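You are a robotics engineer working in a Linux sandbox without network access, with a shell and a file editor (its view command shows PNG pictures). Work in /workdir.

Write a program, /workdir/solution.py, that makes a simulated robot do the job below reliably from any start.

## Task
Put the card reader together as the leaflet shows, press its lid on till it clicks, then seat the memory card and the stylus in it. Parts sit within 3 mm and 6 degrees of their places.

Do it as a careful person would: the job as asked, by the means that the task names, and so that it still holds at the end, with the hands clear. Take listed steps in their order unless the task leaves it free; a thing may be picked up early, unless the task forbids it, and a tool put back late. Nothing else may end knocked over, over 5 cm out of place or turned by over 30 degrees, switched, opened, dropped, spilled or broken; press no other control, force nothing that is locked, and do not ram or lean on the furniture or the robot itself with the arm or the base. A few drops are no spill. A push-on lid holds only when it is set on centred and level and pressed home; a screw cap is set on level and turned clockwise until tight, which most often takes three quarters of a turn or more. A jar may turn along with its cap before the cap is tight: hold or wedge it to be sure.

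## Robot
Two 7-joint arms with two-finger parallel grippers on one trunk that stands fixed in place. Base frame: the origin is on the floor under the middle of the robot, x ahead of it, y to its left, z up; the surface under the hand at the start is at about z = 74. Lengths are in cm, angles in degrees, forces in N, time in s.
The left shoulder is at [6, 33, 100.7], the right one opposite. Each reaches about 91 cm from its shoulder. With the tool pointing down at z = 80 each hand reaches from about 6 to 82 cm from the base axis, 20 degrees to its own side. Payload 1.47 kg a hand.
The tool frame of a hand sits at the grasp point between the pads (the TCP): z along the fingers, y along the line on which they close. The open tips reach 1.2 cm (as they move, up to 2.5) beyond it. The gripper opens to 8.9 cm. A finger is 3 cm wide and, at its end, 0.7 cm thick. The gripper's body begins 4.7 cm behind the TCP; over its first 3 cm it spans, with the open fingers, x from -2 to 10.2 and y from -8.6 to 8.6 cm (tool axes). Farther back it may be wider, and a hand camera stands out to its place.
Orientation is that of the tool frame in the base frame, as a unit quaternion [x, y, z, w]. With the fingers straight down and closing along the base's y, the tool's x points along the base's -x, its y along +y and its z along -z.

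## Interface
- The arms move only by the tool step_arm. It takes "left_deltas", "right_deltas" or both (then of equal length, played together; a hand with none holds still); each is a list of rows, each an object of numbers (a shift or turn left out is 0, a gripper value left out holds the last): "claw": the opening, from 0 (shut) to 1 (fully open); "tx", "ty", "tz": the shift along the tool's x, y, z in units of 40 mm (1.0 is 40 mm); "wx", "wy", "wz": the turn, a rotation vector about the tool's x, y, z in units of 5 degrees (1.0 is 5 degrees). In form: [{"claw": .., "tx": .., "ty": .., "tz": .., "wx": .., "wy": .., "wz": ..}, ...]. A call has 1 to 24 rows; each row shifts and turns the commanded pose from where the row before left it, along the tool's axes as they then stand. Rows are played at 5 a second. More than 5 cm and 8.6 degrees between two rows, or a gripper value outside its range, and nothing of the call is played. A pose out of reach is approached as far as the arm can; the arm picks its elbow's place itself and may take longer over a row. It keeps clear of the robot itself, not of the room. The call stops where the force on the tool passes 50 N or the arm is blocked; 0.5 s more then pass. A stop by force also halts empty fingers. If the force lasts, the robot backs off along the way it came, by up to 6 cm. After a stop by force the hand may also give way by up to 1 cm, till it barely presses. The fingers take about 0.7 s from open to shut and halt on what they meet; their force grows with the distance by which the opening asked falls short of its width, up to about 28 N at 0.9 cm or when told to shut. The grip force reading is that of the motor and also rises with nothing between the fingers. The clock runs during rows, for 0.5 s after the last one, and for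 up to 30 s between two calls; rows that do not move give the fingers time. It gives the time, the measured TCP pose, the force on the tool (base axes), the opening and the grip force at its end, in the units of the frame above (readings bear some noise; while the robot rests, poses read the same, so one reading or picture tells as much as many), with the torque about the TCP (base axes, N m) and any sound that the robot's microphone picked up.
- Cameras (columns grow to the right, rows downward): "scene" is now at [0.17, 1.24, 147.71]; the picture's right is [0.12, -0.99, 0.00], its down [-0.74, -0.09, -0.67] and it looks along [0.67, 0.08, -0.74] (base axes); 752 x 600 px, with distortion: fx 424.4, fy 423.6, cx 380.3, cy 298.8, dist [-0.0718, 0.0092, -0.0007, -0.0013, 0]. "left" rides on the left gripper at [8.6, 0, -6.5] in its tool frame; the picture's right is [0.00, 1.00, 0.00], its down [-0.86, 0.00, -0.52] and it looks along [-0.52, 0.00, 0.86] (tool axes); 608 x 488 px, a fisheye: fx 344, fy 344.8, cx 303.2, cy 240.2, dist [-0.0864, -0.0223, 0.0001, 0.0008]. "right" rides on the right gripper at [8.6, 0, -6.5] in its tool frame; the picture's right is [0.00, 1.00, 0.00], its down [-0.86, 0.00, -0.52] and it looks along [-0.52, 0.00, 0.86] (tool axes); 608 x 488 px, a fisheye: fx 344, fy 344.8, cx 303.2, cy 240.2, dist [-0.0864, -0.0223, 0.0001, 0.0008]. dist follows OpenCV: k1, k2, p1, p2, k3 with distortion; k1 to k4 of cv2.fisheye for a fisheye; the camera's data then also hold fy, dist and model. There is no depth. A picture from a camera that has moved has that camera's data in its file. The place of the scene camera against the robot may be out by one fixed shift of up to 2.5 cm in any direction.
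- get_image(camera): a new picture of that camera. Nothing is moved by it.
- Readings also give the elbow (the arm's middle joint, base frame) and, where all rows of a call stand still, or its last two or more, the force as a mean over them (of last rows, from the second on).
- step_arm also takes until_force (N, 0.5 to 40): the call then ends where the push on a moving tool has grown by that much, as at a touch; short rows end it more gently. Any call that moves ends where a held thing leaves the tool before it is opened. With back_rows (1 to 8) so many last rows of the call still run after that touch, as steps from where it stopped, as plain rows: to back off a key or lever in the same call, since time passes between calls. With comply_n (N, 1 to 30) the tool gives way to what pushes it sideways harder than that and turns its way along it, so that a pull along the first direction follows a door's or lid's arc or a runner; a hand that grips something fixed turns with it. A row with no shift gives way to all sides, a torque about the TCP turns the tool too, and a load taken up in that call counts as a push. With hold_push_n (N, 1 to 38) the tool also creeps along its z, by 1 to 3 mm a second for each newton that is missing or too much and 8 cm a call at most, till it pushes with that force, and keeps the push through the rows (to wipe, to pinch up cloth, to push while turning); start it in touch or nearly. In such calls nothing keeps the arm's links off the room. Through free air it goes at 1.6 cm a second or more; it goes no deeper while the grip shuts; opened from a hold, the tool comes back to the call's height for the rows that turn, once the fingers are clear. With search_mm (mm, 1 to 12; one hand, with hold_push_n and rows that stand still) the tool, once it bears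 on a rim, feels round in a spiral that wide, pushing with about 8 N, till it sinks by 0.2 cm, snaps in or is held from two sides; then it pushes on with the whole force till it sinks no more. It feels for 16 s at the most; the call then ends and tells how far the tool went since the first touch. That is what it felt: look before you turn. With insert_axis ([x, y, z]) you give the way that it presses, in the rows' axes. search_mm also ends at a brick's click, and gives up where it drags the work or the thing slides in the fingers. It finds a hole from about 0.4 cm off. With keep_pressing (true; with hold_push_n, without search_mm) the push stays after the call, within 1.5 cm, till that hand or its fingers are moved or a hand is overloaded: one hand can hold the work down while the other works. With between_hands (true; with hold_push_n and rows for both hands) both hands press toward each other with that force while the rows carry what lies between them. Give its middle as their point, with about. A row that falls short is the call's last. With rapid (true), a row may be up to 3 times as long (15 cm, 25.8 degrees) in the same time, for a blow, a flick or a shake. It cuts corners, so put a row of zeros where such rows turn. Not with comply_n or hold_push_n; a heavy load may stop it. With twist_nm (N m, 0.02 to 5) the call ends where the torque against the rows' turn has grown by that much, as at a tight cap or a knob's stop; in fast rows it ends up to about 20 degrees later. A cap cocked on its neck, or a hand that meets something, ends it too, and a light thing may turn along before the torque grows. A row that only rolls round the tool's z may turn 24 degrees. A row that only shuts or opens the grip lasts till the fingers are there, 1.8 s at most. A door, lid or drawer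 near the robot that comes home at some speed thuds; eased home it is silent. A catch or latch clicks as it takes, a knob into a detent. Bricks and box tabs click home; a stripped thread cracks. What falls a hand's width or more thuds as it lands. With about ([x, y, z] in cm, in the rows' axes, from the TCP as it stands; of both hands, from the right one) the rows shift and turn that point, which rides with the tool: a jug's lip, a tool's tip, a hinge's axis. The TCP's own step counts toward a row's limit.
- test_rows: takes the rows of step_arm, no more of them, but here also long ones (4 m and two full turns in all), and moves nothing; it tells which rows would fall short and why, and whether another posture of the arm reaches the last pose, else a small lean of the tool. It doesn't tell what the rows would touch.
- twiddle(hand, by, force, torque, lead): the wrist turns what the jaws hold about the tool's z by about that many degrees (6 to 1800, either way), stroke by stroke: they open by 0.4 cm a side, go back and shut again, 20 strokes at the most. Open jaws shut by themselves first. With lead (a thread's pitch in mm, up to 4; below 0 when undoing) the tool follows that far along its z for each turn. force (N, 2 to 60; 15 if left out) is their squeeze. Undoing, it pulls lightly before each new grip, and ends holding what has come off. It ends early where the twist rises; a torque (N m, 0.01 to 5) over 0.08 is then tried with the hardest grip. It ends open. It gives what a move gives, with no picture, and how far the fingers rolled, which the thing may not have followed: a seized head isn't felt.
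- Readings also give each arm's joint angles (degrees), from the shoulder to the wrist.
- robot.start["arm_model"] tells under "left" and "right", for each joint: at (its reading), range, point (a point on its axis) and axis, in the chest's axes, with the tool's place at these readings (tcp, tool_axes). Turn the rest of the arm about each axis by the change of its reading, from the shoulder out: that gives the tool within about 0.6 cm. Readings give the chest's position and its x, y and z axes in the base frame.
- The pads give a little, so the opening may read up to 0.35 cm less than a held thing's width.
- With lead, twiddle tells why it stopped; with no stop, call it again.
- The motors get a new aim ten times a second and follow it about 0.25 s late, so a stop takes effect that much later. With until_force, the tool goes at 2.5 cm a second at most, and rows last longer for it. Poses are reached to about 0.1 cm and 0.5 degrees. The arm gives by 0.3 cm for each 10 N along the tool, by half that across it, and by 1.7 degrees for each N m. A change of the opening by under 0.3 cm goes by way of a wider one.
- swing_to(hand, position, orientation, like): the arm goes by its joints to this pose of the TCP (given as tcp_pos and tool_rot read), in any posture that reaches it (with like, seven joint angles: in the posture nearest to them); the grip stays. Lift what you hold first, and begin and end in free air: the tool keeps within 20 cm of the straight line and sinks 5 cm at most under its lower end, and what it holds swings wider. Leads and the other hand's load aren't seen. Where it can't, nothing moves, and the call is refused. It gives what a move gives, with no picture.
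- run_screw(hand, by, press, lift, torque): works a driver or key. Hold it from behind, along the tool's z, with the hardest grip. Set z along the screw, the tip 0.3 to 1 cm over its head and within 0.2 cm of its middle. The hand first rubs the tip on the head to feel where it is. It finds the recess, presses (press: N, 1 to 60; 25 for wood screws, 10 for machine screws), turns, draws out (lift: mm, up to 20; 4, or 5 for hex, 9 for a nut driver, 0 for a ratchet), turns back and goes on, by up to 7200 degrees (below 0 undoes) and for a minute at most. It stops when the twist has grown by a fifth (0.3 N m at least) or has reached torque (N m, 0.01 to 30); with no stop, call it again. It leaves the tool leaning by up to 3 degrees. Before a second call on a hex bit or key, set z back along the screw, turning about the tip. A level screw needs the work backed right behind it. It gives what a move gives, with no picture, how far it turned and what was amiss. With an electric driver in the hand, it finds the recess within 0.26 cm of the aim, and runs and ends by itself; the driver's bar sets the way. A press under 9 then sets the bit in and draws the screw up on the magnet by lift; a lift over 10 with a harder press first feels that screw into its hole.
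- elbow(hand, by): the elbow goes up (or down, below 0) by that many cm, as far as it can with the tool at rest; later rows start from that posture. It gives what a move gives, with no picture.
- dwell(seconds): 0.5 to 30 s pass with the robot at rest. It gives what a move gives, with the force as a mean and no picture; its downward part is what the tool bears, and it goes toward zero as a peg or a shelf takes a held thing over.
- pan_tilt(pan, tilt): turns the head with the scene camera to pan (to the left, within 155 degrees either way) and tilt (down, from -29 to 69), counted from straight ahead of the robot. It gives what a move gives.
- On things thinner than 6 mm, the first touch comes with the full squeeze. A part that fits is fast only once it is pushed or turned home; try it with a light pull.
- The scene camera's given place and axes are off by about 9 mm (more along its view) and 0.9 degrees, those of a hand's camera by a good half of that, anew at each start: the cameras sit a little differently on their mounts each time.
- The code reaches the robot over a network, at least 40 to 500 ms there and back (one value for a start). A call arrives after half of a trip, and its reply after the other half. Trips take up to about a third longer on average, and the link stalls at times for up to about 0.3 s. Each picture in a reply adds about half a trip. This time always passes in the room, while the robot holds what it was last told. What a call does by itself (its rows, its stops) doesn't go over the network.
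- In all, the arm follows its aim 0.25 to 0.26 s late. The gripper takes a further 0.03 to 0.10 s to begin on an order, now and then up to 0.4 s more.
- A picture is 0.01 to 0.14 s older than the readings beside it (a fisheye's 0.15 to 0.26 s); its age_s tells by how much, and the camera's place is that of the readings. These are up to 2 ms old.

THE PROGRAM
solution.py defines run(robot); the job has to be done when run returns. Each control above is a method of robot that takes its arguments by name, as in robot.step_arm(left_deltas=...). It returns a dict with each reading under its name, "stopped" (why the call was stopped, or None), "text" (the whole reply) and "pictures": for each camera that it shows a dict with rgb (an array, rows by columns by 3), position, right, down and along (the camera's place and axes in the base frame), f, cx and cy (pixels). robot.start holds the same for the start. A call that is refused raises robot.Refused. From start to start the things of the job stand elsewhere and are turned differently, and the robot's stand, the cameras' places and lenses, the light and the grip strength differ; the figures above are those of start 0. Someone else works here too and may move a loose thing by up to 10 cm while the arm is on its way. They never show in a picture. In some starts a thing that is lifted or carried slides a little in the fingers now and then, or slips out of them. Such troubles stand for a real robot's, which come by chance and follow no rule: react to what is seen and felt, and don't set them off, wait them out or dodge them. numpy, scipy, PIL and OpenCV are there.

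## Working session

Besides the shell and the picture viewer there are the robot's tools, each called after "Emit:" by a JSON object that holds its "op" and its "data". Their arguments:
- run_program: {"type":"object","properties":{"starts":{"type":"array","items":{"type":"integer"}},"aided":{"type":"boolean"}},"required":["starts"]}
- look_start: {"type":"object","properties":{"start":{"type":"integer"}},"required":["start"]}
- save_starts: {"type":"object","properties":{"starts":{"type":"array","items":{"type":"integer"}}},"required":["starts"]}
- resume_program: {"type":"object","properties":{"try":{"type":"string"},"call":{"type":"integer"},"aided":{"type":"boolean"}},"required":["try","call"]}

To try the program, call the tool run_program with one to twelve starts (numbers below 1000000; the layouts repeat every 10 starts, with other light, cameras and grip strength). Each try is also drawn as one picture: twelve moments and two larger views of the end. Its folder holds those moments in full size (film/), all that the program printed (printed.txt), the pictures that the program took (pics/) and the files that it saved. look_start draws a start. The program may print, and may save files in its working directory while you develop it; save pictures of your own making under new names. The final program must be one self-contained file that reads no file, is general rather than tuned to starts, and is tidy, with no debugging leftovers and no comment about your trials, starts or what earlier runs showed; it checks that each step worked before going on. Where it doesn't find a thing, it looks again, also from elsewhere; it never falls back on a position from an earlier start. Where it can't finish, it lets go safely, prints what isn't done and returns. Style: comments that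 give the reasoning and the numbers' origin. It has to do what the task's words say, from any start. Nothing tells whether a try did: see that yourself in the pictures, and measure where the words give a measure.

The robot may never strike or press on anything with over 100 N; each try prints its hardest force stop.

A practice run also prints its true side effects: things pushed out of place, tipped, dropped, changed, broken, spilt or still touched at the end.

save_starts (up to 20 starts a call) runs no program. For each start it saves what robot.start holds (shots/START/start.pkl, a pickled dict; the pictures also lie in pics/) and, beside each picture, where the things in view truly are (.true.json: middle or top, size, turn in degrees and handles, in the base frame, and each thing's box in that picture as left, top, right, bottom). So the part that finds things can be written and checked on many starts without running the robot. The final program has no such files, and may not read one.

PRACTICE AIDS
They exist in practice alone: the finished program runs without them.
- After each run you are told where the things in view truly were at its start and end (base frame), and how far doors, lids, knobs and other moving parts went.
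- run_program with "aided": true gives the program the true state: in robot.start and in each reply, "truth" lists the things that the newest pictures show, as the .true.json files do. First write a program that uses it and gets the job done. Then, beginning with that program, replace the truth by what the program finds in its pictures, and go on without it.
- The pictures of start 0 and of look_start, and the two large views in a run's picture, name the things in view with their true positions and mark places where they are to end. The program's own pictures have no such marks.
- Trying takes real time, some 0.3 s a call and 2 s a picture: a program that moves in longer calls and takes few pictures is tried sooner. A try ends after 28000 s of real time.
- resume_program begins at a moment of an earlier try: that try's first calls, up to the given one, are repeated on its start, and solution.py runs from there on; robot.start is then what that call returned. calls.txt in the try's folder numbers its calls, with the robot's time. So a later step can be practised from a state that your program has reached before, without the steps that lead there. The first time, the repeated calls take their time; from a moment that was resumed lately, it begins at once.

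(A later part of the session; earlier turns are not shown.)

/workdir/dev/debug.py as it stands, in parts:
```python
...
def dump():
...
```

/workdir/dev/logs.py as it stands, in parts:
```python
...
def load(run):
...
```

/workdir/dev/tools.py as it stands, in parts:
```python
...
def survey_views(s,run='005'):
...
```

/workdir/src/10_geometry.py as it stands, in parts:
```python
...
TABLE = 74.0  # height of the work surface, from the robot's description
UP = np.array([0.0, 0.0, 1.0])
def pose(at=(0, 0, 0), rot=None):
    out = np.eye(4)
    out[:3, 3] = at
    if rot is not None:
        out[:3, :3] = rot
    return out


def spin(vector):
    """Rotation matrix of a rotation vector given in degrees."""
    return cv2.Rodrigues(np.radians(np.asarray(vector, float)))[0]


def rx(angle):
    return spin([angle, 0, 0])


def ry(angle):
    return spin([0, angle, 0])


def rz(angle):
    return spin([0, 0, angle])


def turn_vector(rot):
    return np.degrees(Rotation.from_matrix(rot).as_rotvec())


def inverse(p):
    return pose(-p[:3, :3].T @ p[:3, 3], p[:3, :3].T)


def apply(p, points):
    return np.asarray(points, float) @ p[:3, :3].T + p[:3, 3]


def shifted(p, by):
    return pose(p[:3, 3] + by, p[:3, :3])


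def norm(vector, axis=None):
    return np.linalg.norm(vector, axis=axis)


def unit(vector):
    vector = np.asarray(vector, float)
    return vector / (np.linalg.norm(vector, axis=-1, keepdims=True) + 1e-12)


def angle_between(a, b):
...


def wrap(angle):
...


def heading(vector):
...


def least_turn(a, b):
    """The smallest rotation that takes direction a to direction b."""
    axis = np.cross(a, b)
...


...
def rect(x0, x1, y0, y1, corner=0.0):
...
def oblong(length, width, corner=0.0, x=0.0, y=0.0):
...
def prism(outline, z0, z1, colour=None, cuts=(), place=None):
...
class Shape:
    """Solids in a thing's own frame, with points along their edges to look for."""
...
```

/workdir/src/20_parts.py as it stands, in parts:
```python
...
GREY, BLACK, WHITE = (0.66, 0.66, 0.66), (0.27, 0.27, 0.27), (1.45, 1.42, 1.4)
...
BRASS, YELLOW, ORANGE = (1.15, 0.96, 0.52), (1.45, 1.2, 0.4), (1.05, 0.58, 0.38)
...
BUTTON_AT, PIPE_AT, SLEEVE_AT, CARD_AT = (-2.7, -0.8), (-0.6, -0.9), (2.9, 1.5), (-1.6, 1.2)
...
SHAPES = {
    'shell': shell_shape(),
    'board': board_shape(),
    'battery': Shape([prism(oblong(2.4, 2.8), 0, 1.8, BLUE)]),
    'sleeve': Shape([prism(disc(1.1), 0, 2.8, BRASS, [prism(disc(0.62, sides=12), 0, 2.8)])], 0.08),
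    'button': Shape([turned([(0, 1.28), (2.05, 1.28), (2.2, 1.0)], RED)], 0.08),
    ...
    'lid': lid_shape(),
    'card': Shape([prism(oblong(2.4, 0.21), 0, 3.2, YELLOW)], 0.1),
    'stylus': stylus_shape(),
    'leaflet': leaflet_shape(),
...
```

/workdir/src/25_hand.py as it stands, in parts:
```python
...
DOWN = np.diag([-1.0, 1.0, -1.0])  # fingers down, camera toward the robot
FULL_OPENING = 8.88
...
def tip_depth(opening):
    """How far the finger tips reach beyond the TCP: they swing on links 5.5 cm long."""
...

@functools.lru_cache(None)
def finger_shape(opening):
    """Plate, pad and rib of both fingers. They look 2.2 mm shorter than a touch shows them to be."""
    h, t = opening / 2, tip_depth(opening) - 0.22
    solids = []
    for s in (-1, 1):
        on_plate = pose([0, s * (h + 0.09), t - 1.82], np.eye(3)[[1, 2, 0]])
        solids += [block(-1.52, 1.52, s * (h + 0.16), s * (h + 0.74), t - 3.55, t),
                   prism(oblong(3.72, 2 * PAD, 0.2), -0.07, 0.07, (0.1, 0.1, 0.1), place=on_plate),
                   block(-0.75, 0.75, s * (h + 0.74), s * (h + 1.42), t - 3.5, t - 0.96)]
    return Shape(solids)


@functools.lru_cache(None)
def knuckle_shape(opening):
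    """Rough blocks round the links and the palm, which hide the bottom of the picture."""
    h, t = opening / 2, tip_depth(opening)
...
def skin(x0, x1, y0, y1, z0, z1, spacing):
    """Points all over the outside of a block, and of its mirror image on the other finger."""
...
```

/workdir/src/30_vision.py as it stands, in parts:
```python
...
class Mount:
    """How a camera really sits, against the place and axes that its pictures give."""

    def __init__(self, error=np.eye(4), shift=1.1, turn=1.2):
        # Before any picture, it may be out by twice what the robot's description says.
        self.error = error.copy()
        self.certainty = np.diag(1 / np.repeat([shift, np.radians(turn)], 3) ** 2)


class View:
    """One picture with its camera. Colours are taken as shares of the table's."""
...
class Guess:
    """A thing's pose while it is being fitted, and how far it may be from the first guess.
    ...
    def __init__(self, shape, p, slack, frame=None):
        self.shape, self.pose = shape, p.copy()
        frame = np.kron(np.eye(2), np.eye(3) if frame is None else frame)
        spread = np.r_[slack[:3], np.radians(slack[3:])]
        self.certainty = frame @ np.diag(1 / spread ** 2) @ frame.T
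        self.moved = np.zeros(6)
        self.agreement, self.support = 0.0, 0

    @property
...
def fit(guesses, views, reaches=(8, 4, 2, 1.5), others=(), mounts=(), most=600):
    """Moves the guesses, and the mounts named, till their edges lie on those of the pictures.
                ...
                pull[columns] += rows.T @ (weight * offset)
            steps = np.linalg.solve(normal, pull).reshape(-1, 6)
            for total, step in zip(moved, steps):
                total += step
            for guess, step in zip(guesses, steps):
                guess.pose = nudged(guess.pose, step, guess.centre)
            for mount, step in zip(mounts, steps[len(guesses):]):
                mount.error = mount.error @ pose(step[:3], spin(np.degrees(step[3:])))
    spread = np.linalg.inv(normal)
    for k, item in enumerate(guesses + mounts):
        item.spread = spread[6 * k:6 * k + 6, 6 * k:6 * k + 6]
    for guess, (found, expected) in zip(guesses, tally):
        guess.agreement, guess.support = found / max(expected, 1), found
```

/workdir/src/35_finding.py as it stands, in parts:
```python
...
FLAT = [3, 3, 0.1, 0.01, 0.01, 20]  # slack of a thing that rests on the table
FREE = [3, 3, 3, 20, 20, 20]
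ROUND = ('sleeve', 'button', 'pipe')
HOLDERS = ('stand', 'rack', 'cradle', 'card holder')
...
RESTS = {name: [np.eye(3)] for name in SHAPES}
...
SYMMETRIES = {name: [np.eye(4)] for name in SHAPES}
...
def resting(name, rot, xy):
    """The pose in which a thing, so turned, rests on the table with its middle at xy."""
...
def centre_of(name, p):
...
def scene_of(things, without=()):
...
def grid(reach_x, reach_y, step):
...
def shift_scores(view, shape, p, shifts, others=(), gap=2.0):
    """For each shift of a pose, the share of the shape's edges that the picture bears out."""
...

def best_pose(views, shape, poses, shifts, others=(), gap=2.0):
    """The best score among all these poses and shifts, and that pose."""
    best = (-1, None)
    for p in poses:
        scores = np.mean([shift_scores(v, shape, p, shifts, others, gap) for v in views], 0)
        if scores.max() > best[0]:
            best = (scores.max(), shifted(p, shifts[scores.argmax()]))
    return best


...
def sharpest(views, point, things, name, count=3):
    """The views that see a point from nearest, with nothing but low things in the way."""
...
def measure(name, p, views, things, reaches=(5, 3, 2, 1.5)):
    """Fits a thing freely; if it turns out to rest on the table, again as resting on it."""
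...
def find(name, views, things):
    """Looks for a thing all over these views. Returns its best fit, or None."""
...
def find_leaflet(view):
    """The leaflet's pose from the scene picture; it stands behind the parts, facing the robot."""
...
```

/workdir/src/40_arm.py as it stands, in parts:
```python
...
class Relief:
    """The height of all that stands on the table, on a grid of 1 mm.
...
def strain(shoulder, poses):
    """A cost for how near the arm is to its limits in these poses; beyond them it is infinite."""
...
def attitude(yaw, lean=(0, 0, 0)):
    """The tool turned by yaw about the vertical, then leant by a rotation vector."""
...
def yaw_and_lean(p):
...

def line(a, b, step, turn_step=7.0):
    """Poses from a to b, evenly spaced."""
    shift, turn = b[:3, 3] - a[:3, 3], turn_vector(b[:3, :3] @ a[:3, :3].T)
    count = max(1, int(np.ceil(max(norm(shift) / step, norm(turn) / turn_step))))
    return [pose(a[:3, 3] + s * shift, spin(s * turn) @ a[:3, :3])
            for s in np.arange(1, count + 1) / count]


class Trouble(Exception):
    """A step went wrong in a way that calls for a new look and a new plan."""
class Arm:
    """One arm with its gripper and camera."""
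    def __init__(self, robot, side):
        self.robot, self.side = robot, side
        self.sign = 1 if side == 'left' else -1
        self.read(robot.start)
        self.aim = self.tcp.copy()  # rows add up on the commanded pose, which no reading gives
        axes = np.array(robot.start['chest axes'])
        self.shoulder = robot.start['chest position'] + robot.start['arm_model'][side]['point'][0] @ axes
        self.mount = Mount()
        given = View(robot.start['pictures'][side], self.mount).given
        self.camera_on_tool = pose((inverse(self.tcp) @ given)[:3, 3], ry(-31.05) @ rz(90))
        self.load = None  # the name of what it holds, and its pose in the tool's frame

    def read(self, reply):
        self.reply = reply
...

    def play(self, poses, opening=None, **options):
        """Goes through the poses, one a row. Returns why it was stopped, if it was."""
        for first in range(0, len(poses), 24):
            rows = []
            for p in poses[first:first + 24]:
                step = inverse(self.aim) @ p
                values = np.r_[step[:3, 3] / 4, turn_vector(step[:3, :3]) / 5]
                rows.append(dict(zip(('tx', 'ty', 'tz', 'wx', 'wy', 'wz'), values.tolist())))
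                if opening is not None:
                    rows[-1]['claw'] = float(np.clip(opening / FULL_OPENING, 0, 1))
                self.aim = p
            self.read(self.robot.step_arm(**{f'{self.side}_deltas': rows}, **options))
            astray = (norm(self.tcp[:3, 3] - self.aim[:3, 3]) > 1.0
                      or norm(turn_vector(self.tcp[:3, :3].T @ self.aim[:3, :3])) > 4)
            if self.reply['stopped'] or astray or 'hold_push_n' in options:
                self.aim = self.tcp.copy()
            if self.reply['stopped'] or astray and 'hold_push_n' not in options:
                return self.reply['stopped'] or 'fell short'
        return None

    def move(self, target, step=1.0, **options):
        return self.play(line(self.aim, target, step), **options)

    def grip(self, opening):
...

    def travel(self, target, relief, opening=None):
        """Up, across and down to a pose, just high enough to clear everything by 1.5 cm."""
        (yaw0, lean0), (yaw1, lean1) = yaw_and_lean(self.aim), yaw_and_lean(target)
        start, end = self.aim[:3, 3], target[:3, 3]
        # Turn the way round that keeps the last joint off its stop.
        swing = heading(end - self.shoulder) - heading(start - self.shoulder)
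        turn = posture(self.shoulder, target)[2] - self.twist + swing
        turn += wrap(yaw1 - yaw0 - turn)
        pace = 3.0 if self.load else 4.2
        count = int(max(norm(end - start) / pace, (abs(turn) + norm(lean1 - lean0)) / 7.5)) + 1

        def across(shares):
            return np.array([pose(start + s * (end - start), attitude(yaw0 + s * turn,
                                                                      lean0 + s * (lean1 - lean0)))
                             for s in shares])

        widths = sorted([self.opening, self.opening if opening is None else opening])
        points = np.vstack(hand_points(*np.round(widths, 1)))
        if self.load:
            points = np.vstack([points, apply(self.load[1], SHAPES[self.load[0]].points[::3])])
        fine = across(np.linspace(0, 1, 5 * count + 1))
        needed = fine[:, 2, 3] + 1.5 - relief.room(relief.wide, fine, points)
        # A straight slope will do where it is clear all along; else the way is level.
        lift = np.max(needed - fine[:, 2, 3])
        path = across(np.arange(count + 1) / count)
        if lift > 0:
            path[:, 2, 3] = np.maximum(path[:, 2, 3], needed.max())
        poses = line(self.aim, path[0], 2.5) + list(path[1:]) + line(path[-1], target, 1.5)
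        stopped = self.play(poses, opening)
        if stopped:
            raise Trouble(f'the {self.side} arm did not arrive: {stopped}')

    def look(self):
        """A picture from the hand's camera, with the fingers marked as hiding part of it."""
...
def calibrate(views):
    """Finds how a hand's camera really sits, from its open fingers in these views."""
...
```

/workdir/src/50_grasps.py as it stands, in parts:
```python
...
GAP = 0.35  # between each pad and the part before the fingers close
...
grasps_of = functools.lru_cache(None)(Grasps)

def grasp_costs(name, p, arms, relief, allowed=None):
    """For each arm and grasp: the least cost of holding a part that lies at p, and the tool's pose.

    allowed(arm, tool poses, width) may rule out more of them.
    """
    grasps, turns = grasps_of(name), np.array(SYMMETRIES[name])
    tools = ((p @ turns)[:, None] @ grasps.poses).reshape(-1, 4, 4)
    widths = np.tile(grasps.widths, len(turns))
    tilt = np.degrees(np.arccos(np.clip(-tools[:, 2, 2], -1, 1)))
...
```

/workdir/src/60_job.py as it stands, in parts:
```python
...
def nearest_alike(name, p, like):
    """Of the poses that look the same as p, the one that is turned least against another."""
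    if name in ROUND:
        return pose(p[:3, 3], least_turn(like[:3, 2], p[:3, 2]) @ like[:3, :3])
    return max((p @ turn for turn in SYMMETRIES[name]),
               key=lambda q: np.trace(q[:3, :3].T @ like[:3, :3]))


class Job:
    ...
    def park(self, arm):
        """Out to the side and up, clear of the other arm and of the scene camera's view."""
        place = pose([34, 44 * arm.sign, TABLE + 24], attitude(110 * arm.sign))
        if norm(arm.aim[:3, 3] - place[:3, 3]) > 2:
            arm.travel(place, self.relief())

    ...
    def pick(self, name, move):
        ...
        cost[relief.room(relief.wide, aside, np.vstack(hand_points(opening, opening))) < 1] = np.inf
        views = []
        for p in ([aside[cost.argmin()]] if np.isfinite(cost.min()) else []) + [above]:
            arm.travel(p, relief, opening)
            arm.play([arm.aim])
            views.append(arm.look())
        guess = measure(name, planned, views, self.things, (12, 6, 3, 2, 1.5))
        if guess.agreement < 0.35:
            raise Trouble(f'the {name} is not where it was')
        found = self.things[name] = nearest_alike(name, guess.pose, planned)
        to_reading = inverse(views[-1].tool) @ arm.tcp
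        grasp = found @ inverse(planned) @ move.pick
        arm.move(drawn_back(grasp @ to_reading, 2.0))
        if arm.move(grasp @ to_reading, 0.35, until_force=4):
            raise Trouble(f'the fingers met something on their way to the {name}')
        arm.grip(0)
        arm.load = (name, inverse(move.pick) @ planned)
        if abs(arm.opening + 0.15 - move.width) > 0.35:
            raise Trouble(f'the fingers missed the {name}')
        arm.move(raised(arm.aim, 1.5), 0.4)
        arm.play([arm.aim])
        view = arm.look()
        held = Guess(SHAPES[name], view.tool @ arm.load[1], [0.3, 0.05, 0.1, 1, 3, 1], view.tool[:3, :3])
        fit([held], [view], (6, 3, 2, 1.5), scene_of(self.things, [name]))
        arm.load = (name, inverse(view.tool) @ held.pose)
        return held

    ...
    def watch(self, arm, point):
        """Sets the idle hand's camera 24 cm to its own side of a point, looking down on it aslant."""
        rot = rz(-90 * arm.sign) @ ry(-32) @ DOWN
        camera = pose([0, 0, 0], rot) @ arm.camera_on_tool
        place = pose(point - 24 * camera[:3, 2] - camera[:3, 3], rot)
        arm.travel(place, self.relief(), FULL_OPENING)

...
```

View /workdir/v/a.png

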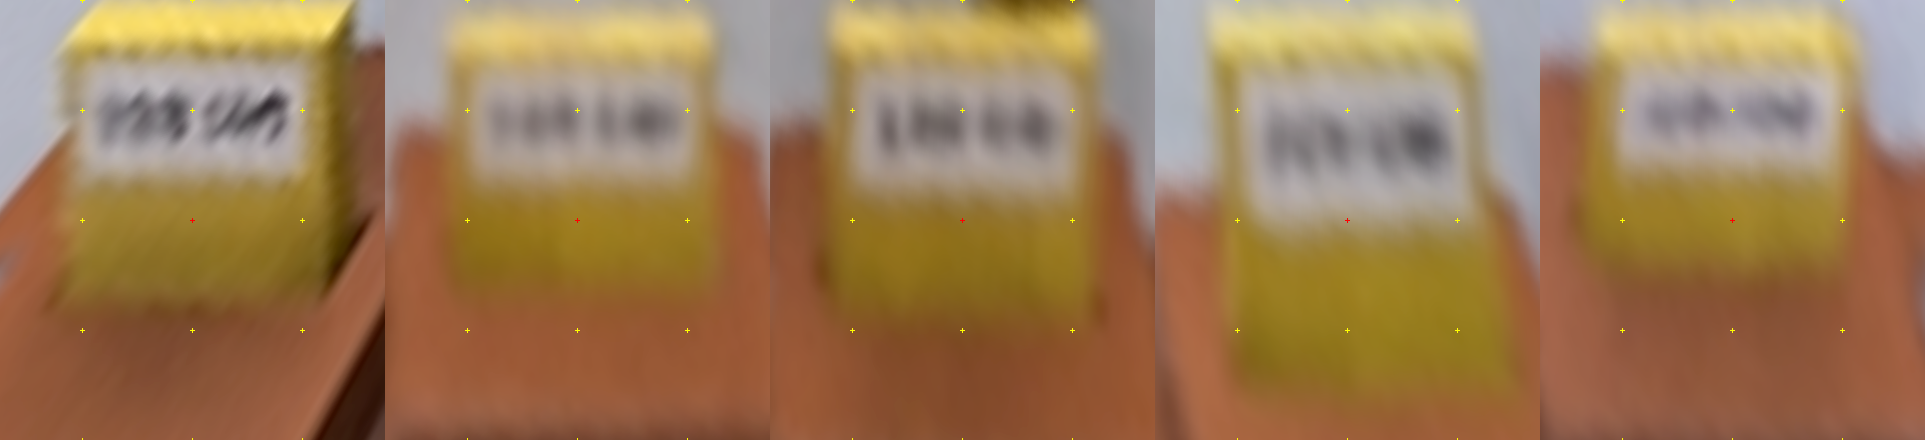

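```bash
cd /workdir; python - <<'E'
def sub(f,a,b):
    s=open(f).read();assert s.count(a)==1,(f,a,s.count(a));open(f,'w').write(s.replace(a,b))
sub('src/20_parts.py',"""    'card': Shape([prism(oblong(2.4, 0.21), 0, 3.2, YELLOW)], 0.1),
""","""    'card': Shape([prism(oblong(2.4, 0.21), 0, 3.2, YELLOW),
                   prism(rect(-1.02, 1.02, -0.11, -0.1), 1.95, 3.05, WHITE)], 0.1),  # its label
""")
s=open('src/25_hand.py').read()
a=s.index('@functools.lru_cache(None)\ndef hand_points')
s=s[:a]+'''@functools.lru_cache(None)
def hand_points(width, opening):
    """Points on the fingers, their links and the hand's body, between two openings."""
    shut, wide = width / 2, opening / 2
    t = max(tip_depth(width), tip_depth(opening))
    tips = np.vstack([skin(-1.52, 1.52, shut, wide + 0.74, t - 0.01, t, 0.3),
                      skin(-0.75, 0.75, wide + 0.9, wide + 1.42, t - 0.97, t - 0.96, 0.3)]
                     + [skin(x, x, shut, wide + 0.74, t - 3.6, t, 0.35) for x in (-1.52, 1.52)])
    links = np.vstack([skin(-1.3, 1.3, shut + 0.5, wide + 2.0, t - 5.3, t - 3.9, 0.7),
                       skin(-1.3, 1.3, wide + 2.0, wide + 3.4, t - 6.7, t - 5.3, 0.7)])
    body = np.vstack([skin(-1.5, 1.5, 0.7, max(wide + 3.7, 5.0), -8, -5.2, 1.4),  # palm
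                      skin(2, 10.2, 0.6, 1.8, -11, -4.7, 1.4),  # camera
                      skin(-3.8, 3.8, 0.7, 5.5, -14, -7.7, 1.6),  # housing
                      skin(-4.5, 4.5, 1.5, 4.5, -29, -14, 3.0)])  # wrist
    return np.unique(tips, axis=0), links, body
'''
open('src/25_hand.py','w').write(s)

sub('src/30_vision.py',"        self.agreement, self.support = 0.0, 0\n","        self.agreement, self.in_sight = 0.0, 0\n")
sub('src/30_vision.py','''    spread = np.linalg.inv(normal)
    for k, item in enumerate(guesses + mounts):
        item.spread = spread[6 * k:6 * k + 6, 6 * k:6 * k + 6]
    for guess, (found, expected) in zip(guesses, tally):
        guess.agreement, guess.support = found / max(expected, 1), found
''','''    for guess, (found, expected) in zip(guesses, tally):
        guess.agreement, guess.in_sight = found / max(expected, 1), expected
''')
sub('src/35_finding.py','''def best_pose(views, shape, poses, shifts, others=(), gap=2.0):
    """The best score among all these poses and shifts, and that pose."""
    best = (-1, None)
    for p in poses:
        scores = np.mean([shift_scores(v, shape, p, shifts, others, gap) for v in views], 0)
''','''def best_pose(views, shape, poses, shifts, others=(), gap=2.0, toll=0.0):
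    """The best score among all these poses and shifts, and that pose.

    toll is taken off the score for each cm from the first pose, which wins a near tie so.
    """
    best = (-np.inf, None)
    for p in poses:
        scores = np.mean([shift_scores(v, shape, p, shifts, others, gap) for v in views], 0)
        swing = norm(apply(p, shape.corners) - apply(poses[0], shape.corners), 1).max()
        scores -= toll * (norm(shifts, 1) + swing)
''')
sub('src/35_finding.py',"FREE = [3, 3, 3, 20, 20, 20]\n","")

s=open('src/40_arm.py').read()
a=s.index("    def play(self, poses");b=s.index("    def move(self")
s=s[:a]+'''    def play(self, poses, opening=None, **options):
        """Goes through the poses, one a row. Returns why it ended early or short, if it did."""
        for first in range(0, len(poses), 24):
            rows = []
            for p in poses[first:first + 24]:
                step = inverse(self.aim) @ p
                values = np.r_[step[:3, 3] / 4, turn_vector(step[:3, :3]) / 5]
                rows.append(dict(zip(('tx', 'ty', 'tz', 'wx', 'wy', 'wz'), values.tolist())))
                if opening is not None:
                    rows[-1]['claw'] = float(np.clip(opening / FULL_OPENING, 0, 1))
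                self.aim = p
            self.read(self.robot.step_arm(**{f'{self.side}_deltas': rows}, **options))
            astray = (norm(self.tcp[:3, 3] - self.aim[:3, 3]) > 1.0
                      or norm(turn_vector(self.tcp[:3, :3].T @ self.aim[:3, :3])) > 4)
            if self.reply['stopped'] or astray or 'hold_push_n' in options:
                self.aim = self.tcp.copy()
                return self.reply['stopped'] or ('fell short' if astray else None)
        # Each move lands up to 1 mm off, partly by chance and partly by a lasting bias.
        # Going half the way to the reading learns the bias without chasing the chance.
        self.aim = between(self.aim, self.tcp, 0.5)
        return None

'''+s[b:]
s=s.replace('''def line(a, b, step, turn_step=7.0):
    """Poses from a to b, evenly spaced."""
    shift, turn = b[:3, 3] - a[:3, 3], turn_vector(b[:3, :3] @ a[:3, :3].T)
    count = max(1, int(np.ceil(max(norm(shift) / step, norm(turn) / turn_step))))
    return [pose(a[:3, 3] + s * shift, spin(s * turn) @ a[:3, :3])
            for s in np.arange(1, count + 1) / count]
''','''def between(a, b, share):
    turn = turn_vector(b[:3, :3] @ a[:3, :3].T)
    return pose(a[:3, 3] + share * (b[:3, 3] - a[:3, 3]), spin(share * turn) @ a[:3, :3])


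def line(a, b, step, turn_step=7.0):
    """Poses from a to b, evenly spaced."""
    shift, turn = norm(b[:3, 3] - a[:3, 3]), norm(turn_vector(b[:3, :3] @ a[:3, :3].T))
    count = max(1, int(np.ceil(max(shift / step, turn / turn_step))))
    return [between(a, b, share) for share in np.arange(1, count + 1) / count]
''')
s=s.replace('''        self.load = None  # the name of what it holds, and its pose in the tool's frame
''','''        self.load = None  # the name of what it holds, and its pose in the tool's frame
        self.width = 0.0  # of what it holds, between the pads
''')
a=s.index("        widths = sorted([self.opening");b=s.index("        fine = across(")
s=s[:a]+"        points = self.points(opening)\n"+s[b:]
s=s.replace('''    def travel(self, target, relief, opening=None):
''','''    def holds(self):
        """The pads give, so that a held thing's width may read up to 0.35 cm short."""
        return self.opening > max(self.width - 0.45, 0.05)

    def points(self, opening=None):
        """Points on the hand and on its load, while the fingers go to another opening."""
        widths = sorted([self.opening, self.opening if opening is None else opening])
        points = list(hand_points(*np.round(widths, 1)))
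        if self.load:
            points.append(apply(self.load[1], SHAPES[self.load[0]].points[::3]))
        return np.vstack(points)

    def travel(self, target, relief, opening=None):
''')
s=s.replace('''        stopped = self.play(poses, opening)
        if stopped:
''','''        stopped = self.play(poses + [target] * 2, opening)  # two rows more, to come to rest
        if stopped:
''')
open('src/40_arm.py','w').write(s)

s=open('src/50_grasps.py').read()
a=s.index("def grasp_costs(")
s=s[:a]+'''def hand_costs(arms, tools, width, relief, watched):
    """For each arm and tool pose, a cost of holding something this wide there.

    watched: the other hand is to look on from its own side.
    """
    tilt = np.degrees(np.arccos(np.clip(-tools[:, 2, 2], -1, 1)))
    roll = np.degrees(np.arcsin(np.clip(np.abs(tools[:, 2, 1]), 0, 1)))
    # The finger tips' lowest corner is a quick first test against the table.
    lowest = tools[:, 2, 3] + tip_depth(width) * tools[:, 2, 2] - 1.52 * np.abs(tools[:, 2, 0])
    costs = np.full((len(arms), len(tools)), np.inf)
    some = np.flatnonzero((tilt < 68) & (roll < 30) & (lowest > TABLE + 0.08))
    tools = tools[some]
    cost = np.array([strain(arm.shoulder, tools) for arm in arms])
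    cost += (tilt[some] / 40) ** 2 + (roll[some] / 20) ** 2
    tips, links, body = hand_points(width, width + 2 * GAP)
    if watched:
        # The two cameras measure best when they look across each other.
        cost += 1.5 * tools[:, 0, 1] ** 2
        sideways = body[::3] @ tools[:, 1, :3].T
        for row, arm in zip(cost, arms):
            row[(arm.sign * sideways).min(0, initial=0) < -8] = np.inf
    for heights, points, need, price in ((relief.wide, body, 0.8, np.inf),
                                         (relief.tight, tips, 0.08, np.inf),
                                         (relief.ample, links, 0.3, np.inf),
                                         (relief.ample, tips, 0.25, 0.6)):
        left = np.flatnonzero(np.isfinite(cost).any(0))
        cost[:, left[relief.room(heights, tools[left], points) < need]] += price
    costs[:, some] = cost
    return costs


def grasp_costs(name, p, arms, relief, watched=False):
    """For each arm and grasp: the least cost of holding a part that lies at p, and the tool's pose."""
    grasps, turns = grasps_of(name), np.array(SYMMETRIES[name])
    tools = ((p @ turns)[:, None] @ grasps.poses).reshape(-1, 4, 4)
    widths = np.tile(grasps.widths, len(turns))
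    costs = np.zeros((len(arms), len(tools)))
    for width in np.unique(widths):
        costs[:, widths == width] = hand_costs(arms, tools[widths == width], width, relief, watched)
    costs = costs.reshape(len(arms), len(turns), -1)
    tools = tools.reshape(len(turns), -1, 4, 4)
    return costs.min(1), tools[costs.argmin(1), np.arange(tools.shape[1])]


class Move:
    """One pick and set-down: the arm, the width held, the tool's first pose and the part's last."""

    def __init__(self, name, arms, here, there, more=0.0, final=False):
        grasps = grasps_of(name)
        total = here[0] + there[0] + grasps.costs
        k, g = np.unravel_index(total.argmin(), total.shape)
        self.cost = total[k, g] + 2.0 + more  # each move is one more chance to drop the part
        self.arm, self.width, self.final = arms[k], grasps.widths[g], final
        self.pick, self.grasp = here[1][k, g], grasps.poses[g]
        self.goal = there[1][k, g] @ inverse(self.grasp)


def rests_at(name, spot):
    """The ways in which a part can be put down at a spot on the table."""
    return [resting(name, rz(yaw) @ rest, spot) for rest in RESTS[name] for yaw in range(0, 360, 30)
            if yaw == 0 or name not in ROUND or rest[2, 2] < 0.5]


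def plan(name, p, goals, spot, arms, relief, direct=True):
    """The first move of the cheapest way from p to one of the (pose, added cost) goals, or None.

    Where no one grasp serves at both ends, or no direct way is wanted, the way leads
    through one or two rests on the table at the free spot.
    """
    here = grasp_costs(name, p, arms, relief)
    ends = [(grasp_costs(name, goal, arms, relief, name != 'shell'), more) for goal, more in goals]

    def cheapest(moves):
        return min(moves, key=lambda move: move.cost)

    def finish(start):
        return cheapest(Move(name, arms, start, end, more, True) for end, more in ends)

    moves = [finish(here)] if direct else []
    if not moves or moves[0].cost > 8:
        rests = [grasp_costs(name, rest, arms, relief) for rest in rests_at(name, spot)]
        to_go = [finish(rest).cost for rest in rests]
        to_go = [min([cost] + [Move(name, arms, rest, other, more).cost
                               for other, more in zip(rests, to_go) if more < cost - 2])
                 for rest, cost in zip(rests, to_go)]
        # A part that is only in the way may go to a rest with no known way on.
        moves += [Move(name, arms, here, rest, more if direct else min(more, 30))
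                  for rest, more in zip(rests, to_go)]
    return cheapest(moves) if np.isfinite(cheapest(moves).cost) else None
'''
open('src/50_grasps.py','w').write(s)
E
cat > src/60_cell.py <<'E'


# ---------------------------------------------------------------------------
# Keeping track of the things on the table
# ---------------------------------------------------------------------------
# In the leaflet's order: the part that takes each one up, its place there, and how far
# above that place it first meets something.
SEATS = {
    'board': ('shell', (-1.4, 0, 0.7), 0.6),
    'battery': ('shell', (2.9, -0.8, 0.3), 0.58),
    'sleeve': ('shell', (*SLEEVE_AT, 0.3), 0.58),
    'button': ('board', (-1.3, -0.8, 0.55), 0.56),
    'pipe': ('board', (0.8, -0.9, 0.16), 0.64),
    'lid': ('shell', (0, 0, 0.3), 0.9),
    'card': ('lid', (*CARD_AT, 0.56), 1.84),
    'stylus': ('sleeve', (0, 0, 0), 2.8),
}
STEPS = ('shell',) + tuple(SEATS)
# Things that are easy to tell come first; what they cover is not searched for the rest.
SEARCH_ORDER = HOLDERS + ('lid', 'battery', 'board', 'button', 'pipe', 'card', 'sleeve', 'stylus',
                          'shell')
SEEN = 0.42  # a right fit finds 0.5 to 0.9 of its edges, a fit to something else under 0.4
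# Table points for the two hands to look at; a picture from 24 cm covers about 40 by 30 cm.
SURVEY = [(48, 32), (48, 8), (72, 10), (72, 34), (48, -28), (50, -6), (74, -6), (74, -28)]
CLOSER_SURVEY = [(36, 20), (60, 22), (60, 46), (82, 22), (84, 4), (36, -16), (62, -16), (60, -42),
                 (84, -18)]


def raised(p, by):
    return shifted(p, by * UP)


def nearest_alike(name, p, like):
    """Of the poses that look the same as p, the one that is turned least against another."""
    if name in ROUND:
        return pose(p[:3, 3], least_turn(like[:3, 2], p[:3, 2]) @ like[:3, :3])
    return max((p @ turn for turn in SYMMETRIES[name]),
               key=lambda q: np.trace(q[:3, :3].T @ like[:3, :3]))


class Cell:
    """The two arms and what is known of the table."""

    def __init__(self, robot):
        self.robot = robot
        self.arms = [Arm(robot, 'left'), Arm(robot, 'right')]
        self.things = {}  # the pose of each thing, as last seen
        self.lost = set(SEARCH_ORDER)  # things whose pose is unknown or no longer to be trusted
        self.seated = []  # the parts of the reader so far

    def other(self, arm):
        return self.arms[1 - self.arms.index(arm)]

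    def standing(self, *without):
        """The things that are not in a hand."""
        held = tuple(arm.load[0] for arm in self.arms if arm.load)
        return {name: p for name, p in self.things.items() if name not in without + held}

    def relief(self, *without):
        return Relief(self.standing(*without))

    def park(self, arm):
        """Out to the side and up, clear of the other arm and of the scene camera's view."""
        place = pose([34, 44 * arm.sign, TABLE + 24], attitude(110 * arm.sign))
        if norm(arm.aim[:3, 3] - place[:3, 3]) > 2:
            arm.travel(place, self.relief())

    def look_at(self, point, distance=24):
        """A picture of a table point, by the nearer empty hand and as much from above as may be."""
        point = np.array([point[0], point[1], TABLE])
        arm = min((arm for arm in self.arms if not arm.load), key=lambda a: -a.sign * point[1])
        self.park(self.other(arm))
        outward = unit(np.cross(point - arm.shoulder, UP))
        sight = ry(-19) @ UP  # the middle of what the fingers leave of the picture
        tools, costs = [], []
        for yaw, slope in itertools.product(range(0, 360, 30), range(0, 61, 10)):
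            ray = spin(slope * outward) @ -UP
            rot = least_turn(attitude(yaw) @ sight, ray) @ attitude(yaw)
            tools.append(pose(point - distance * ray - rot @ arm.camera_on_tool[:3, 3], rot))
            costs.append((slope / 20) ** 2 + abs(wrap(yaw - yaw_and_lean(arm.aim)[0])) / 200)
        tools, relief = np.array(tools), self.relief()
        costs += strain(arm.shoulder, tools)
        costs[relief.room(relief.wide, tools, arm.points(FULL_OPENING) * 1.1) < 3] = np.inf
        if not np.isfinite(costs.min()):
            return []
        arm.travel(tools[costs.argmin()], relief, FULL_OPENING)
        return [arm.look()]

    def survey(self):
        """The first look round: the leaflet to keep clear of, the cameras' seats, then all parts."""
        for arm in self.arms:
            self.park(arm)
        leaflet = find_leaflet(View(self.robot.get_image(camera='scene')['pictures']['scene'], Mount()))
        if leaflet is not None:
            self.things['leaflet'] = leaflet
        views = [view for point in SURVEY for view in self.look_at(point)]
        for arm in self.arms:
            calibrate([view for view in views if view.mount is arm.mount][:3])
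        if leaflet is not None:
            self.things['leaflet'] = refine_leaflet(leaflet, views)
        self.review(views)
        if self.lost & set(STEPS):
            self.review(views + [view for point in CLOSER_SURVEY for view in self.look_at(point, 20)])

    def search(self, name):
        """Looks for a thing round the place where it was last seen, then all over the table."""
        rounds = [(SURVEY, 24), (CLOSER_SURVEY, 20)]
        if name in self.things:
            x, y = centre_of(name, self.things[name])[:2]
            rounds.insert(0, ([(x - 2, y + 6), (x + 2, y - 6)], 22))
        views = []
        for points, distance in rounds:
            views += [view for point in points for view in self.look_at(point, distance)]
            self.review(views)
            if name not in self.lost:
                return
        raise Trouble(f'the {name} is nowhere to be seen')

    def review(self, views):
        """Checks the known parts against new pictures, and looks in them for the lost things."""
        if self.seated:
            self.follow_reader(views)
        for name in STEPS:
            if name in self.standing() and name not in self.lost:
                self.check(name, views)
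        for name in SEARCH_ORDER:
            if name in self.lost and name not in self.seated:
                guess = find(name, views, self.standing(*self.lost))
                if guess:
                    self.things[name] = guess.pose
                    self.lost.discard(name)

    def check(self, name, views):
        """Measures a part again, if it is in sight, and notes whether it has left its place."""
        covered = 'lid' in self.seated and name in STEPS[:STEPS.index('lid')]
        near = sharpest(views, centre_of(name, self.things[name]), self.things, name, 2)
        if covered or not near or name == self.landmark() or name == 'shell' and self.seated:
            return
        guess = measure(name, self.things[name], near, self.standing())
        if guess.in_sight < 30:
            return
        if guess.agreement > SEEN:
            self.things[name] = guess.pose
        elif guess.agreement < 0.3:
            self.lost.add(name)
        if name in self.seated and (name in self.lost or not self.in_seat(name, slack=2)):
            self.seated.remove(name)

    def landmark(self):
        """The part by which the reader is best told."""
        return next((name for name in ('lid', 'board', 'shell') if name in self.seated), None)

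    def move_reader(self, name, p):
        """Takes all of the reader along to a new pose of one of its parts, flat on the table."""
        was = self.things[name]
        turn = rz(heading(p[:3, 0]) - heading(was[:3, 0]))
        change = pose([*p[:2, 3], was[2, 3]], turn) @ pose(-was[:3, 3])
        for part in self.seated:
            self.things[part] = change @ self.things[part]

    def follow_reader(self, views):
        """Finds the reader again, should it have been pushed."""
        name = self.landmark()
        near = sharpest(views, centre_of(name, self.things[name]), self.things, name, 2)
        guess = measure(name, self.things[name], near, self.standing()) if near else None
        if guess and guess.agreement < SEEN + 0.1 or name in self.lost:
            self.lost.add(name)
            guess = find(name, views, self.standing(*self.seated, *self.lost))
        if guess:
            self.move_reader(name, guess.pose)
            self.lost.discard(name)

    def seat(self, name):
        host, at, _ = SEATS[name]
        frame = self.things['shell' if host in ROUND else host]
        return pose(apply(self.things[host], at), rz(heading(frame[:3, 0])))

    def misfit(self, name):
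        """How far a part is from its seat: sideways and upward (cm), tilted and turned (degrees)."""
        p = self.things[name]
        off = inverse(nearest_alike(name, self.seat(name), p)) @ p
        return (norm(off[:2, 3]), off[2, 3], angle_between(off[:3, 2], UP),
                abs(heading(off[:3, 0])))

    def in_seat(self, name, slack=1):
        """Within two thirds of the task's 3 mm; parts lean in their play by nearly its 6 degrees."""
        return (np.abs(self.misfit(name)) < slack * np.array([0.2, 0.2, 6, 4.5])).all()

    def free_spot(self, wish, room, *without):
        """The spot nearest to a wish, in easy reach of both hands, with that much room round it."""
        spots = grid(9, 24, 1.0) + [49, 0, TABLE]
        points = np.vstack([apply(p, shape.points[::5]) for shape, p in scene_of(self.standing(*without))])
        free = np.array([norm(points[:, :2] - spot[:2], 1).min() for spot in spots])
        return spots[np.argmin(norm(spots[:, :2] - wish[:2], 1) + 4 * np.maximum(room - free, 0))]
E
cat > src/70_job.py <<'E'


# ---------------------------------------------------------------------------
# The job
# ---------------------------------------------------------------------------
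WORK_SPOT = np.array([46.0, 0.0])  # here both hands reach the reader with any turn of the wrist
TOUCH = 3.0  # N; the force reading's noise stays under 2 N


class Job(Cell):
    """Moves the parts, and checks each move."""

    def pick(self, name, move):
        """Looks closely at a part, then grips it as planned."""
        arm, planned = move.arm, self.things[name]
        self.park(self.other(arm))
        relief, opening = self.relief(), min(move.width + 4, FULL_OPENING)
        above = raised(shifted(move.pick, -2 * move.pick[:3, 2]), 2.5)
        # A second picture from beside the first tells the height of a part that isn't lying flat.
        spots = np.array([raised(above @ pose(by), up) for up in (0, 2, 4, 7, 10)
                          for by in ([0, 0, 0], [0, 6, 0], [0, -6, 0], [6, 0, 0], [-6, 0, 0])])
        cost = strain(arm.shoulder, spots) + norm(spots[:, :3, 3] - above[:3, 3], 1)
        cost[relief.room(relief.wide, spots, arm.points(opening)) < 1] = np.inf
        first, views = spots[cost.argmin()], []
        cost[norm((spots - first)[:, :2, 3], 1) < 3] = np.inf
        for p in [spots[cost.argmin()]] * int(np.isfinite(cost.min())) + [first]:
            arm.travel(p, relief, opening)
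            views.append(arm.look())
        others = scene_of(self.standing(name))
        start = best_pose(views, SHAPES[name], [planned], grid(1.2, 1.2, 0.08), others, toll=0.05)[1]
        guess = measure(name, start, views, self.things, (8, 4, 2, 1.5))
        if guess.agreement < SEEN:
            self.lost.add(name)
            raise Trouble(f'the {name} is not where it was')
        found = self.things[name] = nearest_alike(name, guess.pose, planned)
        if norm(apply(found, SHAPES[name].corners) - apply(planned, SHAPES[name].corners), 1).max() > 0.7:
            raise Trouble(f'the {name} lies differently from what was thought')

        grasp = found @ inverse(planned) @ move.pick
        target = grasp @ inverse(views[-1].tool) @ arm.tcp
        arm.travel(raised(target, 2.5), self.relief(), move.width + 2 * GAP)
        self.lost.add(name)  # from here on the fingers may have moved it
        if arm.move(target, 0.3, until_force=TOUCH + 1) and arm.tcp[2, 3] > target[2, 3] + 0.25:
            raise Trouble(f'the fingers met something on their way to the {name}')
        arm.width = move.width
        arm.grip(0)
        if not arm.holds() or arm.opening > move.width + 0.3:
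            arm.grip(arm.opening + 2 * GAP + move.width * (not arm.holds()))
            raise Trouble(f'the fingers missed the {name}')
        arm.load = (name, raised(inverse(grasp), 0) @ raised(found, target[2, 3] - arm.tcp[2, 3]))
        self.lost.discard(name)

    def lift(self, arm):
        """Slowly out of whatever the part stands in."""
        if arm.move(raised(arm.aim, 1.5), 0.4):
            raise Trouble(f'the {arm.load[0]} did not come up')

    def release(self, arm):
        name, in_hand = arm.load
        self.things[name] = arm.tcp @ in_hand
        arm.load = None
        arm.grip(arm.width + 2 * GAP)
        clear = raised(arm.aim, 2.4)  # the deepest grasp
        arm.play(line(arm.aim, clear, 0.4))
        arm.play([raised(clear, 1.5)] * 4, min(arm.width + 4, FULL_OPENING))

    def watch(self, arm, point):
        """Sets the idle hand's camera 24 cm to its own side of a point, looking down on it aslant."""
        rot = rz(-90 * arm.sign) @ ry(-32) @ DOWN
        camera = pose([0, 0, 0], rot) @ arm.camera_on_tool
        place = pose(point - 24 * camera[:3, 2] - camera[:3, 3], rot)
        relief = self.relief()
        room = relief.room(relief.wide, place[None], arm.points(FULL_OPENING))[0]
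        place = raised(place, max(1.5 - room, 0))
        if norm(place[:3, 3] - arm.aim[:3, 3]) > 1.5:
            arm.travel(place, relief, FULL_OPENING)

    def both_views(self, arm):
        own, side = arm.look(), self.other(arm).look()
        side.hand += own.hand
        # The two arms' ideas of the room differ by a few millimetres; a fit may take that out.
        side.mount = Mount(side.mount.error, 0.15, 0.2)
        return [own, side]

    def held_guess(self, arm, views, others):
        """Where the held part is. Between flat pads it can only slide, or pivot about their axis."""
        name, in_hand = arm.load
        tool = views[0].tool
        pivot = pose([0, 0, tip_depth(arm.width) - 0.6])
        poses = [tool @ pivot @ pose(rot=ry(a)) @ inverse(pivot) @ in_hand
                 for a in (0, -5, 5, -10, 10, -17, 17, -25, 25)]
        slides = grid(0.96, 0.96, 0.08) @ (tool[:3, :3] @ rx(90)).T
        p = best_pose(views, SHAPES[name], poses, slides, others, 1.5, toll=0.06)[1]
        return Guess(SHAPES[name], p, [0.3, 0.1, 0.3, 1, 4, 1.5], tool[:3, :3])

    def reader_guesses(self, name, views, others):
        """Guesses for the parts of the reader by which a part's seat is found, the surest first."""
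        names = [self.landmark()] + [SEATS[name][0]] * (SEATS[name][0] != self.landmark())
        if name == 'lid':  # it hides the board
            names = ['shell', 'battery']
        was = self.things[names[0]]
        others = others + scene_of(self.standing(names[0], name))
        turns = [was @ pose(rot=rz(a)) for a in (0, -3, 3)]
        self.move_reader(names[0], best_pose(views, SHAPES[names[0]], turns, grid(0.7, 0.7, 0.07),
                                             others, 1.5, toll=0.1)[1])
        return {n: Guess(SHAPES[n], self.things[n], [0.2, 0.2, 0.1, 0.3, 0.3, 3]) for n in names}

    def adopt_reader(self, guesses):
        first = next(iter(guesses))
        if guesses[first].agreement < 0.3:
            self.lost.add(self.landmark())
            raise Trouble('the reader is not where it was')
        self.move_reader(first, guesses[first].pose)
        for name, guess in guesses.items():
            if guess.agreement > 0.3:
                self.things[name] = guess.pose

    def sight(self, arm):
        """Measures the held part and the reader, with both hands' cameras at once."""
        name = arm.load[0]
        views = self.both_views(arm)
        held = self.held_guess(arm, views, scene_of(self.standing()))
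        hosts = self.reader_guesses(name, views, [(held.shape, held.pose)])
        fit([held, *hosts.values()], views, (4, 2, 1.5), scene_of(self.standing(*hosts)),
            [views[1].mount])
        self.adopt_reader(hosts)
        if held.agreement < 0.25:
            raise Trouble(f'the {name} is not to be made out in the hand')
        arm.load = (name, inverse(views[0].tool) @ held.pose)
        # From the camera's idea of the tool's pose to the arm's own, which the moves go by.
        return arm.tcp @ inverse(views[0].tool)

    def target(self, arm):
        """The tool's pose that puts the held part in its seat."""
        name, in_hand = arm.load
        held, seat = arm.tcp @ in_hand, self.seat(name)
        if name == 'stylus' and abs(wrap(2 * heading(seat[:3, :3].T @ held[:3, 0]))) > 40:
            seat = pose(seat[:3, 3], rz(heading(held[:3, 0])))  # it is turned once it is in
        return nearest_alike(name, seat, held) @ inverse(in_hand)

    def insert(self, arm, goal):
        """Carries the held part to its seat and lowers it in. Tries again where it stops on the rim."""
        name = arm.load[0]
        entry = SEATS[name][2]
        hover = entry + (3.0 if name == 'lid' else 1.4)  # the lid must leave the shell in sight
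        arm.travel(raised(goal @ inverse(arm.load[1]), hover), self.relief())
        self.watch(self.other(arm), goal[:3, 3] + entry * UP)
        for attempt in range(9):
            # The clearances, 0.3 to 0.8 mm, are no wider than the arm's scatter, so a second
            # try often does it. After every other one it looks again, or feels for the hole.
            if attempt % 2 or attempt == 0:
                home = self.sight(arm) @ self.target(arm)
            over = raised(home, entry + 0.3)
            start = raised(arm.aim, max(over[2, 3] - arm.aim[2, 3], 0))
            level = raised(over, min(start[2, 3] - over[2, 3], 0.6))
            arm.play(line(arm.aim, start, 0.3) + line(start, level, 0.4, 3) + line(level, over, 0.2),
                     until_force=2 * TOUCH)
            arm.play(line(arm.aim, over, 0.1) + line(over, raised(home, -0.3), 0.1), until_force=TOUCH)
            if not arm.holds():
                raise Trouble(f'the {name} left the fingers')
            if arm.tcp[2, 3] - home[2, 3] > 0.25 and attempt in (4, 6, 8):
                arm.play([arm.aim] * 3, hold_push_n=6, search_mm=2,
                         insert_axis=(arm.aim[:3, :3].T @ -UP).tolist())
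            if arm.tcp[2, 3] - home[2, 3] < entry - 0.3:
                break
        else:
            raise Trouble(f'the {name} does not go in')
        if arm.tcp[2, 3] - home[2, 3] > 0.1 and name != 'lid':
            arm.move(raised(arm.aim, home[2, 3] - arm.aim[2, 3] - 0.4), 0.1, until_force=8)

    def turn_in_seat(self, arm):
        name, in_hand = arm.load
        held = arm.tcp @ in_hand
        turn = rz(heading(nearest_alike(name, self.seat(name), held)[:3, 0]) - heading(held[:3, 0]))
        path = line(held, pose(held[:3, 3], turn @ held[:3, :3]), 1, 5)
        arm.play([p @ inverse(in_hand) for p in path + path[-1:]])

    def inspect(self, name, arm):
        """Looks with both cameras whether a part, let go of, is in its seat and the rest still are."""
        views = self.both_views(arm)
        hosts = self.reader_guesses(name, views, [(SHAPES[name], self.things[name])])
        others = scene_of(self.standing(name))
        seat = nearest_alike(name, self.seat(name), self.things[name])
        shifts = np.vstack([raised(np.eye(4), z)[:3, 3] + grid(0.3, 0.3, 0.1)
                            for z in np.arange(-0.3, 1.0, 0.1)])
        start = best_pose(views, SHAPES[name], [self.things[name], seat], shifts, others, 1.5, 0.05)[1]
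        part = Guess(SHAPES[name], start, [0.3, 0.3, 0.3, 6, 6, 8])
        fit([part, *hosts.values()], views, (6, 4, 2, 1.5), scene_of(self.standing(name, *hosts)),
            [views[1].mount])
        self.things[name] = part.pose
        if part.agreement < SEEN:
            self.lost.add(name)
        self.adopt_reader(hosts)
        for earlier in list(self.seated):
            self.check(earlier, views)
        return name not in self.lost and self.in_seat(name)

    def press_lid(self, arm):
        """Presses on the lid with the tips of both fingers, one over each long wall, till it clicks."""
        opening = 3.6  # the light pipe passes between the tips
        top = self.things['lid'] @ pose([0, 0, 2.4 + tip_depth(opening)])
        tools = np.array([pose(top[:3, 3], attitude(heading(top[:3, 0]) + a)) for a in (0, 180)])
        tool = tools[(strain(arm.shoulder, tools) + norm(tools - arm.aim, (1, 2))).argmin()]
        arm.travel(raised(tool, 1.0), self.relief(), opening)
        arm.move(raised(tool, -1.0), 0.1, until_force=TOUCH)
        clicked = False
        for force in (12, 24, 36):
            arm.play([arm.aim] * 12, hold_push_n=force)
            clicked = 'click' in arm.reply['text']
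            if clicked:
                break
        arm.play(line(arm.aim, raised(arm.aim, 4), 0.5))
        arm.play([arm.aim] * 3, FULL_OPENING)
        self.things['lid'] = self.seat('lid')
        return clicked

    def set_down(self, arm, goal):
        """Puts the held part on the table, and sees how it has come to rest."""
        name = arm.load[0]
        arm.travel(raised(goal @ inverse(arm.load[1]), 1.5), self.relief())
        views, others = [arm.look()], scene_of(self.standing())
        held = self.held_guess(arm, views, others)
        fit([held], views, (4, 2, 1.5), others)
        if held.agreement > SEEN:
            arm.load = (name, inverse(views[0].tool) @ held.pose)
        tool = nearest_alike(name, goal, arm.tcp @ arm.load[1]) @ inverse(arm.load[1])
        arm.play(line(arm.aim, raised(tool, 1), 0.4, 3) + line(raised(tool, 1), raised(tool, -1), 0.15),
                 until_force=TOUCH)
        self.release(arm)
        guess = measure(name, self.things[name], [arm.look()], self.things, (8, 4, 2, 1.5))
        self.things[name] = guess.pose
        if guess.agreement < SEEN:
            self.lost.add(name)

    def goals(self, name):
        """Where a part is to go, with an added cost for poses that need one more move."""
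        if name == 'shell':
            spot = self.free_spot(WORK_SPOT, 12, name)
            return [(pose(spot, rz(yaw)), 0) for yaw in (0, 180)]
        if SEATS[name][0] not in self.seated:  # its seat is still to come: about there
            return [(pose([*WORK_SPOT, TABLE + 0.5]), 0)]
        if name == 'stylus' and not self.only_turned(name):
            return [(self.seat(name) @ pose(rot=rz(yaw)), 3 * bool(yaw)) for yaw in range(0, 180, 30)]
        return [(self.seat(name), 0)]

    def only_turned(self, name):
        return name == 'stylus' and (np.abs(self.misfit(name)[:3]) < [0.3, 0.3, 9]).all()

    def plan(self, name, direct=True):
        work = self.things['shell'][:2, 3] if self.seated else self.free_spot(WORK_SPOT, 12, 'shell')
        side = 1 if centre_of(name, self.things[name])[1] > work[1] else -1
        spot = self.free_spot(work[:2] + [2, 17 * side], 9, name)
        return plan(name, self.things[name], self.goals(name), spot, self.arms, self.relief(name), direct)

    def neighbours(self, name):
        """The loose parts by their distance from a part, seen from above; the nearest first."""
        def points(part):
            return apply(self.things[part], SHAPES[part].points[::4])[:, :2]

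        outline = cv2.convexHull(points(name).astype(np.float32))
        return sorted((min(-cv2.pointPolygonTest(outline, tuple(q), True) for q in points(part)), part)
                      for part in STEPS if part in self.things and part not in self.seated + [name])

    def put_aside(self, name):
        move = self.plan(name, direct=False)
        if move is None:
            raise Trouble(f'there is no way to get hold of the {name}')
        self.pick(name, move)
        self.lift(move.arm)
        self.set_down(move.arm, move.goal)

    def advance(self, name):
        """Makes the next move toward getting a part into its place."""
        for needed in (self.landmark(), name):
            if needed in self.lost:
                return self.search(needed)
        arm = next((arm for arm in self.arms if arm.load), None)
        if arm:
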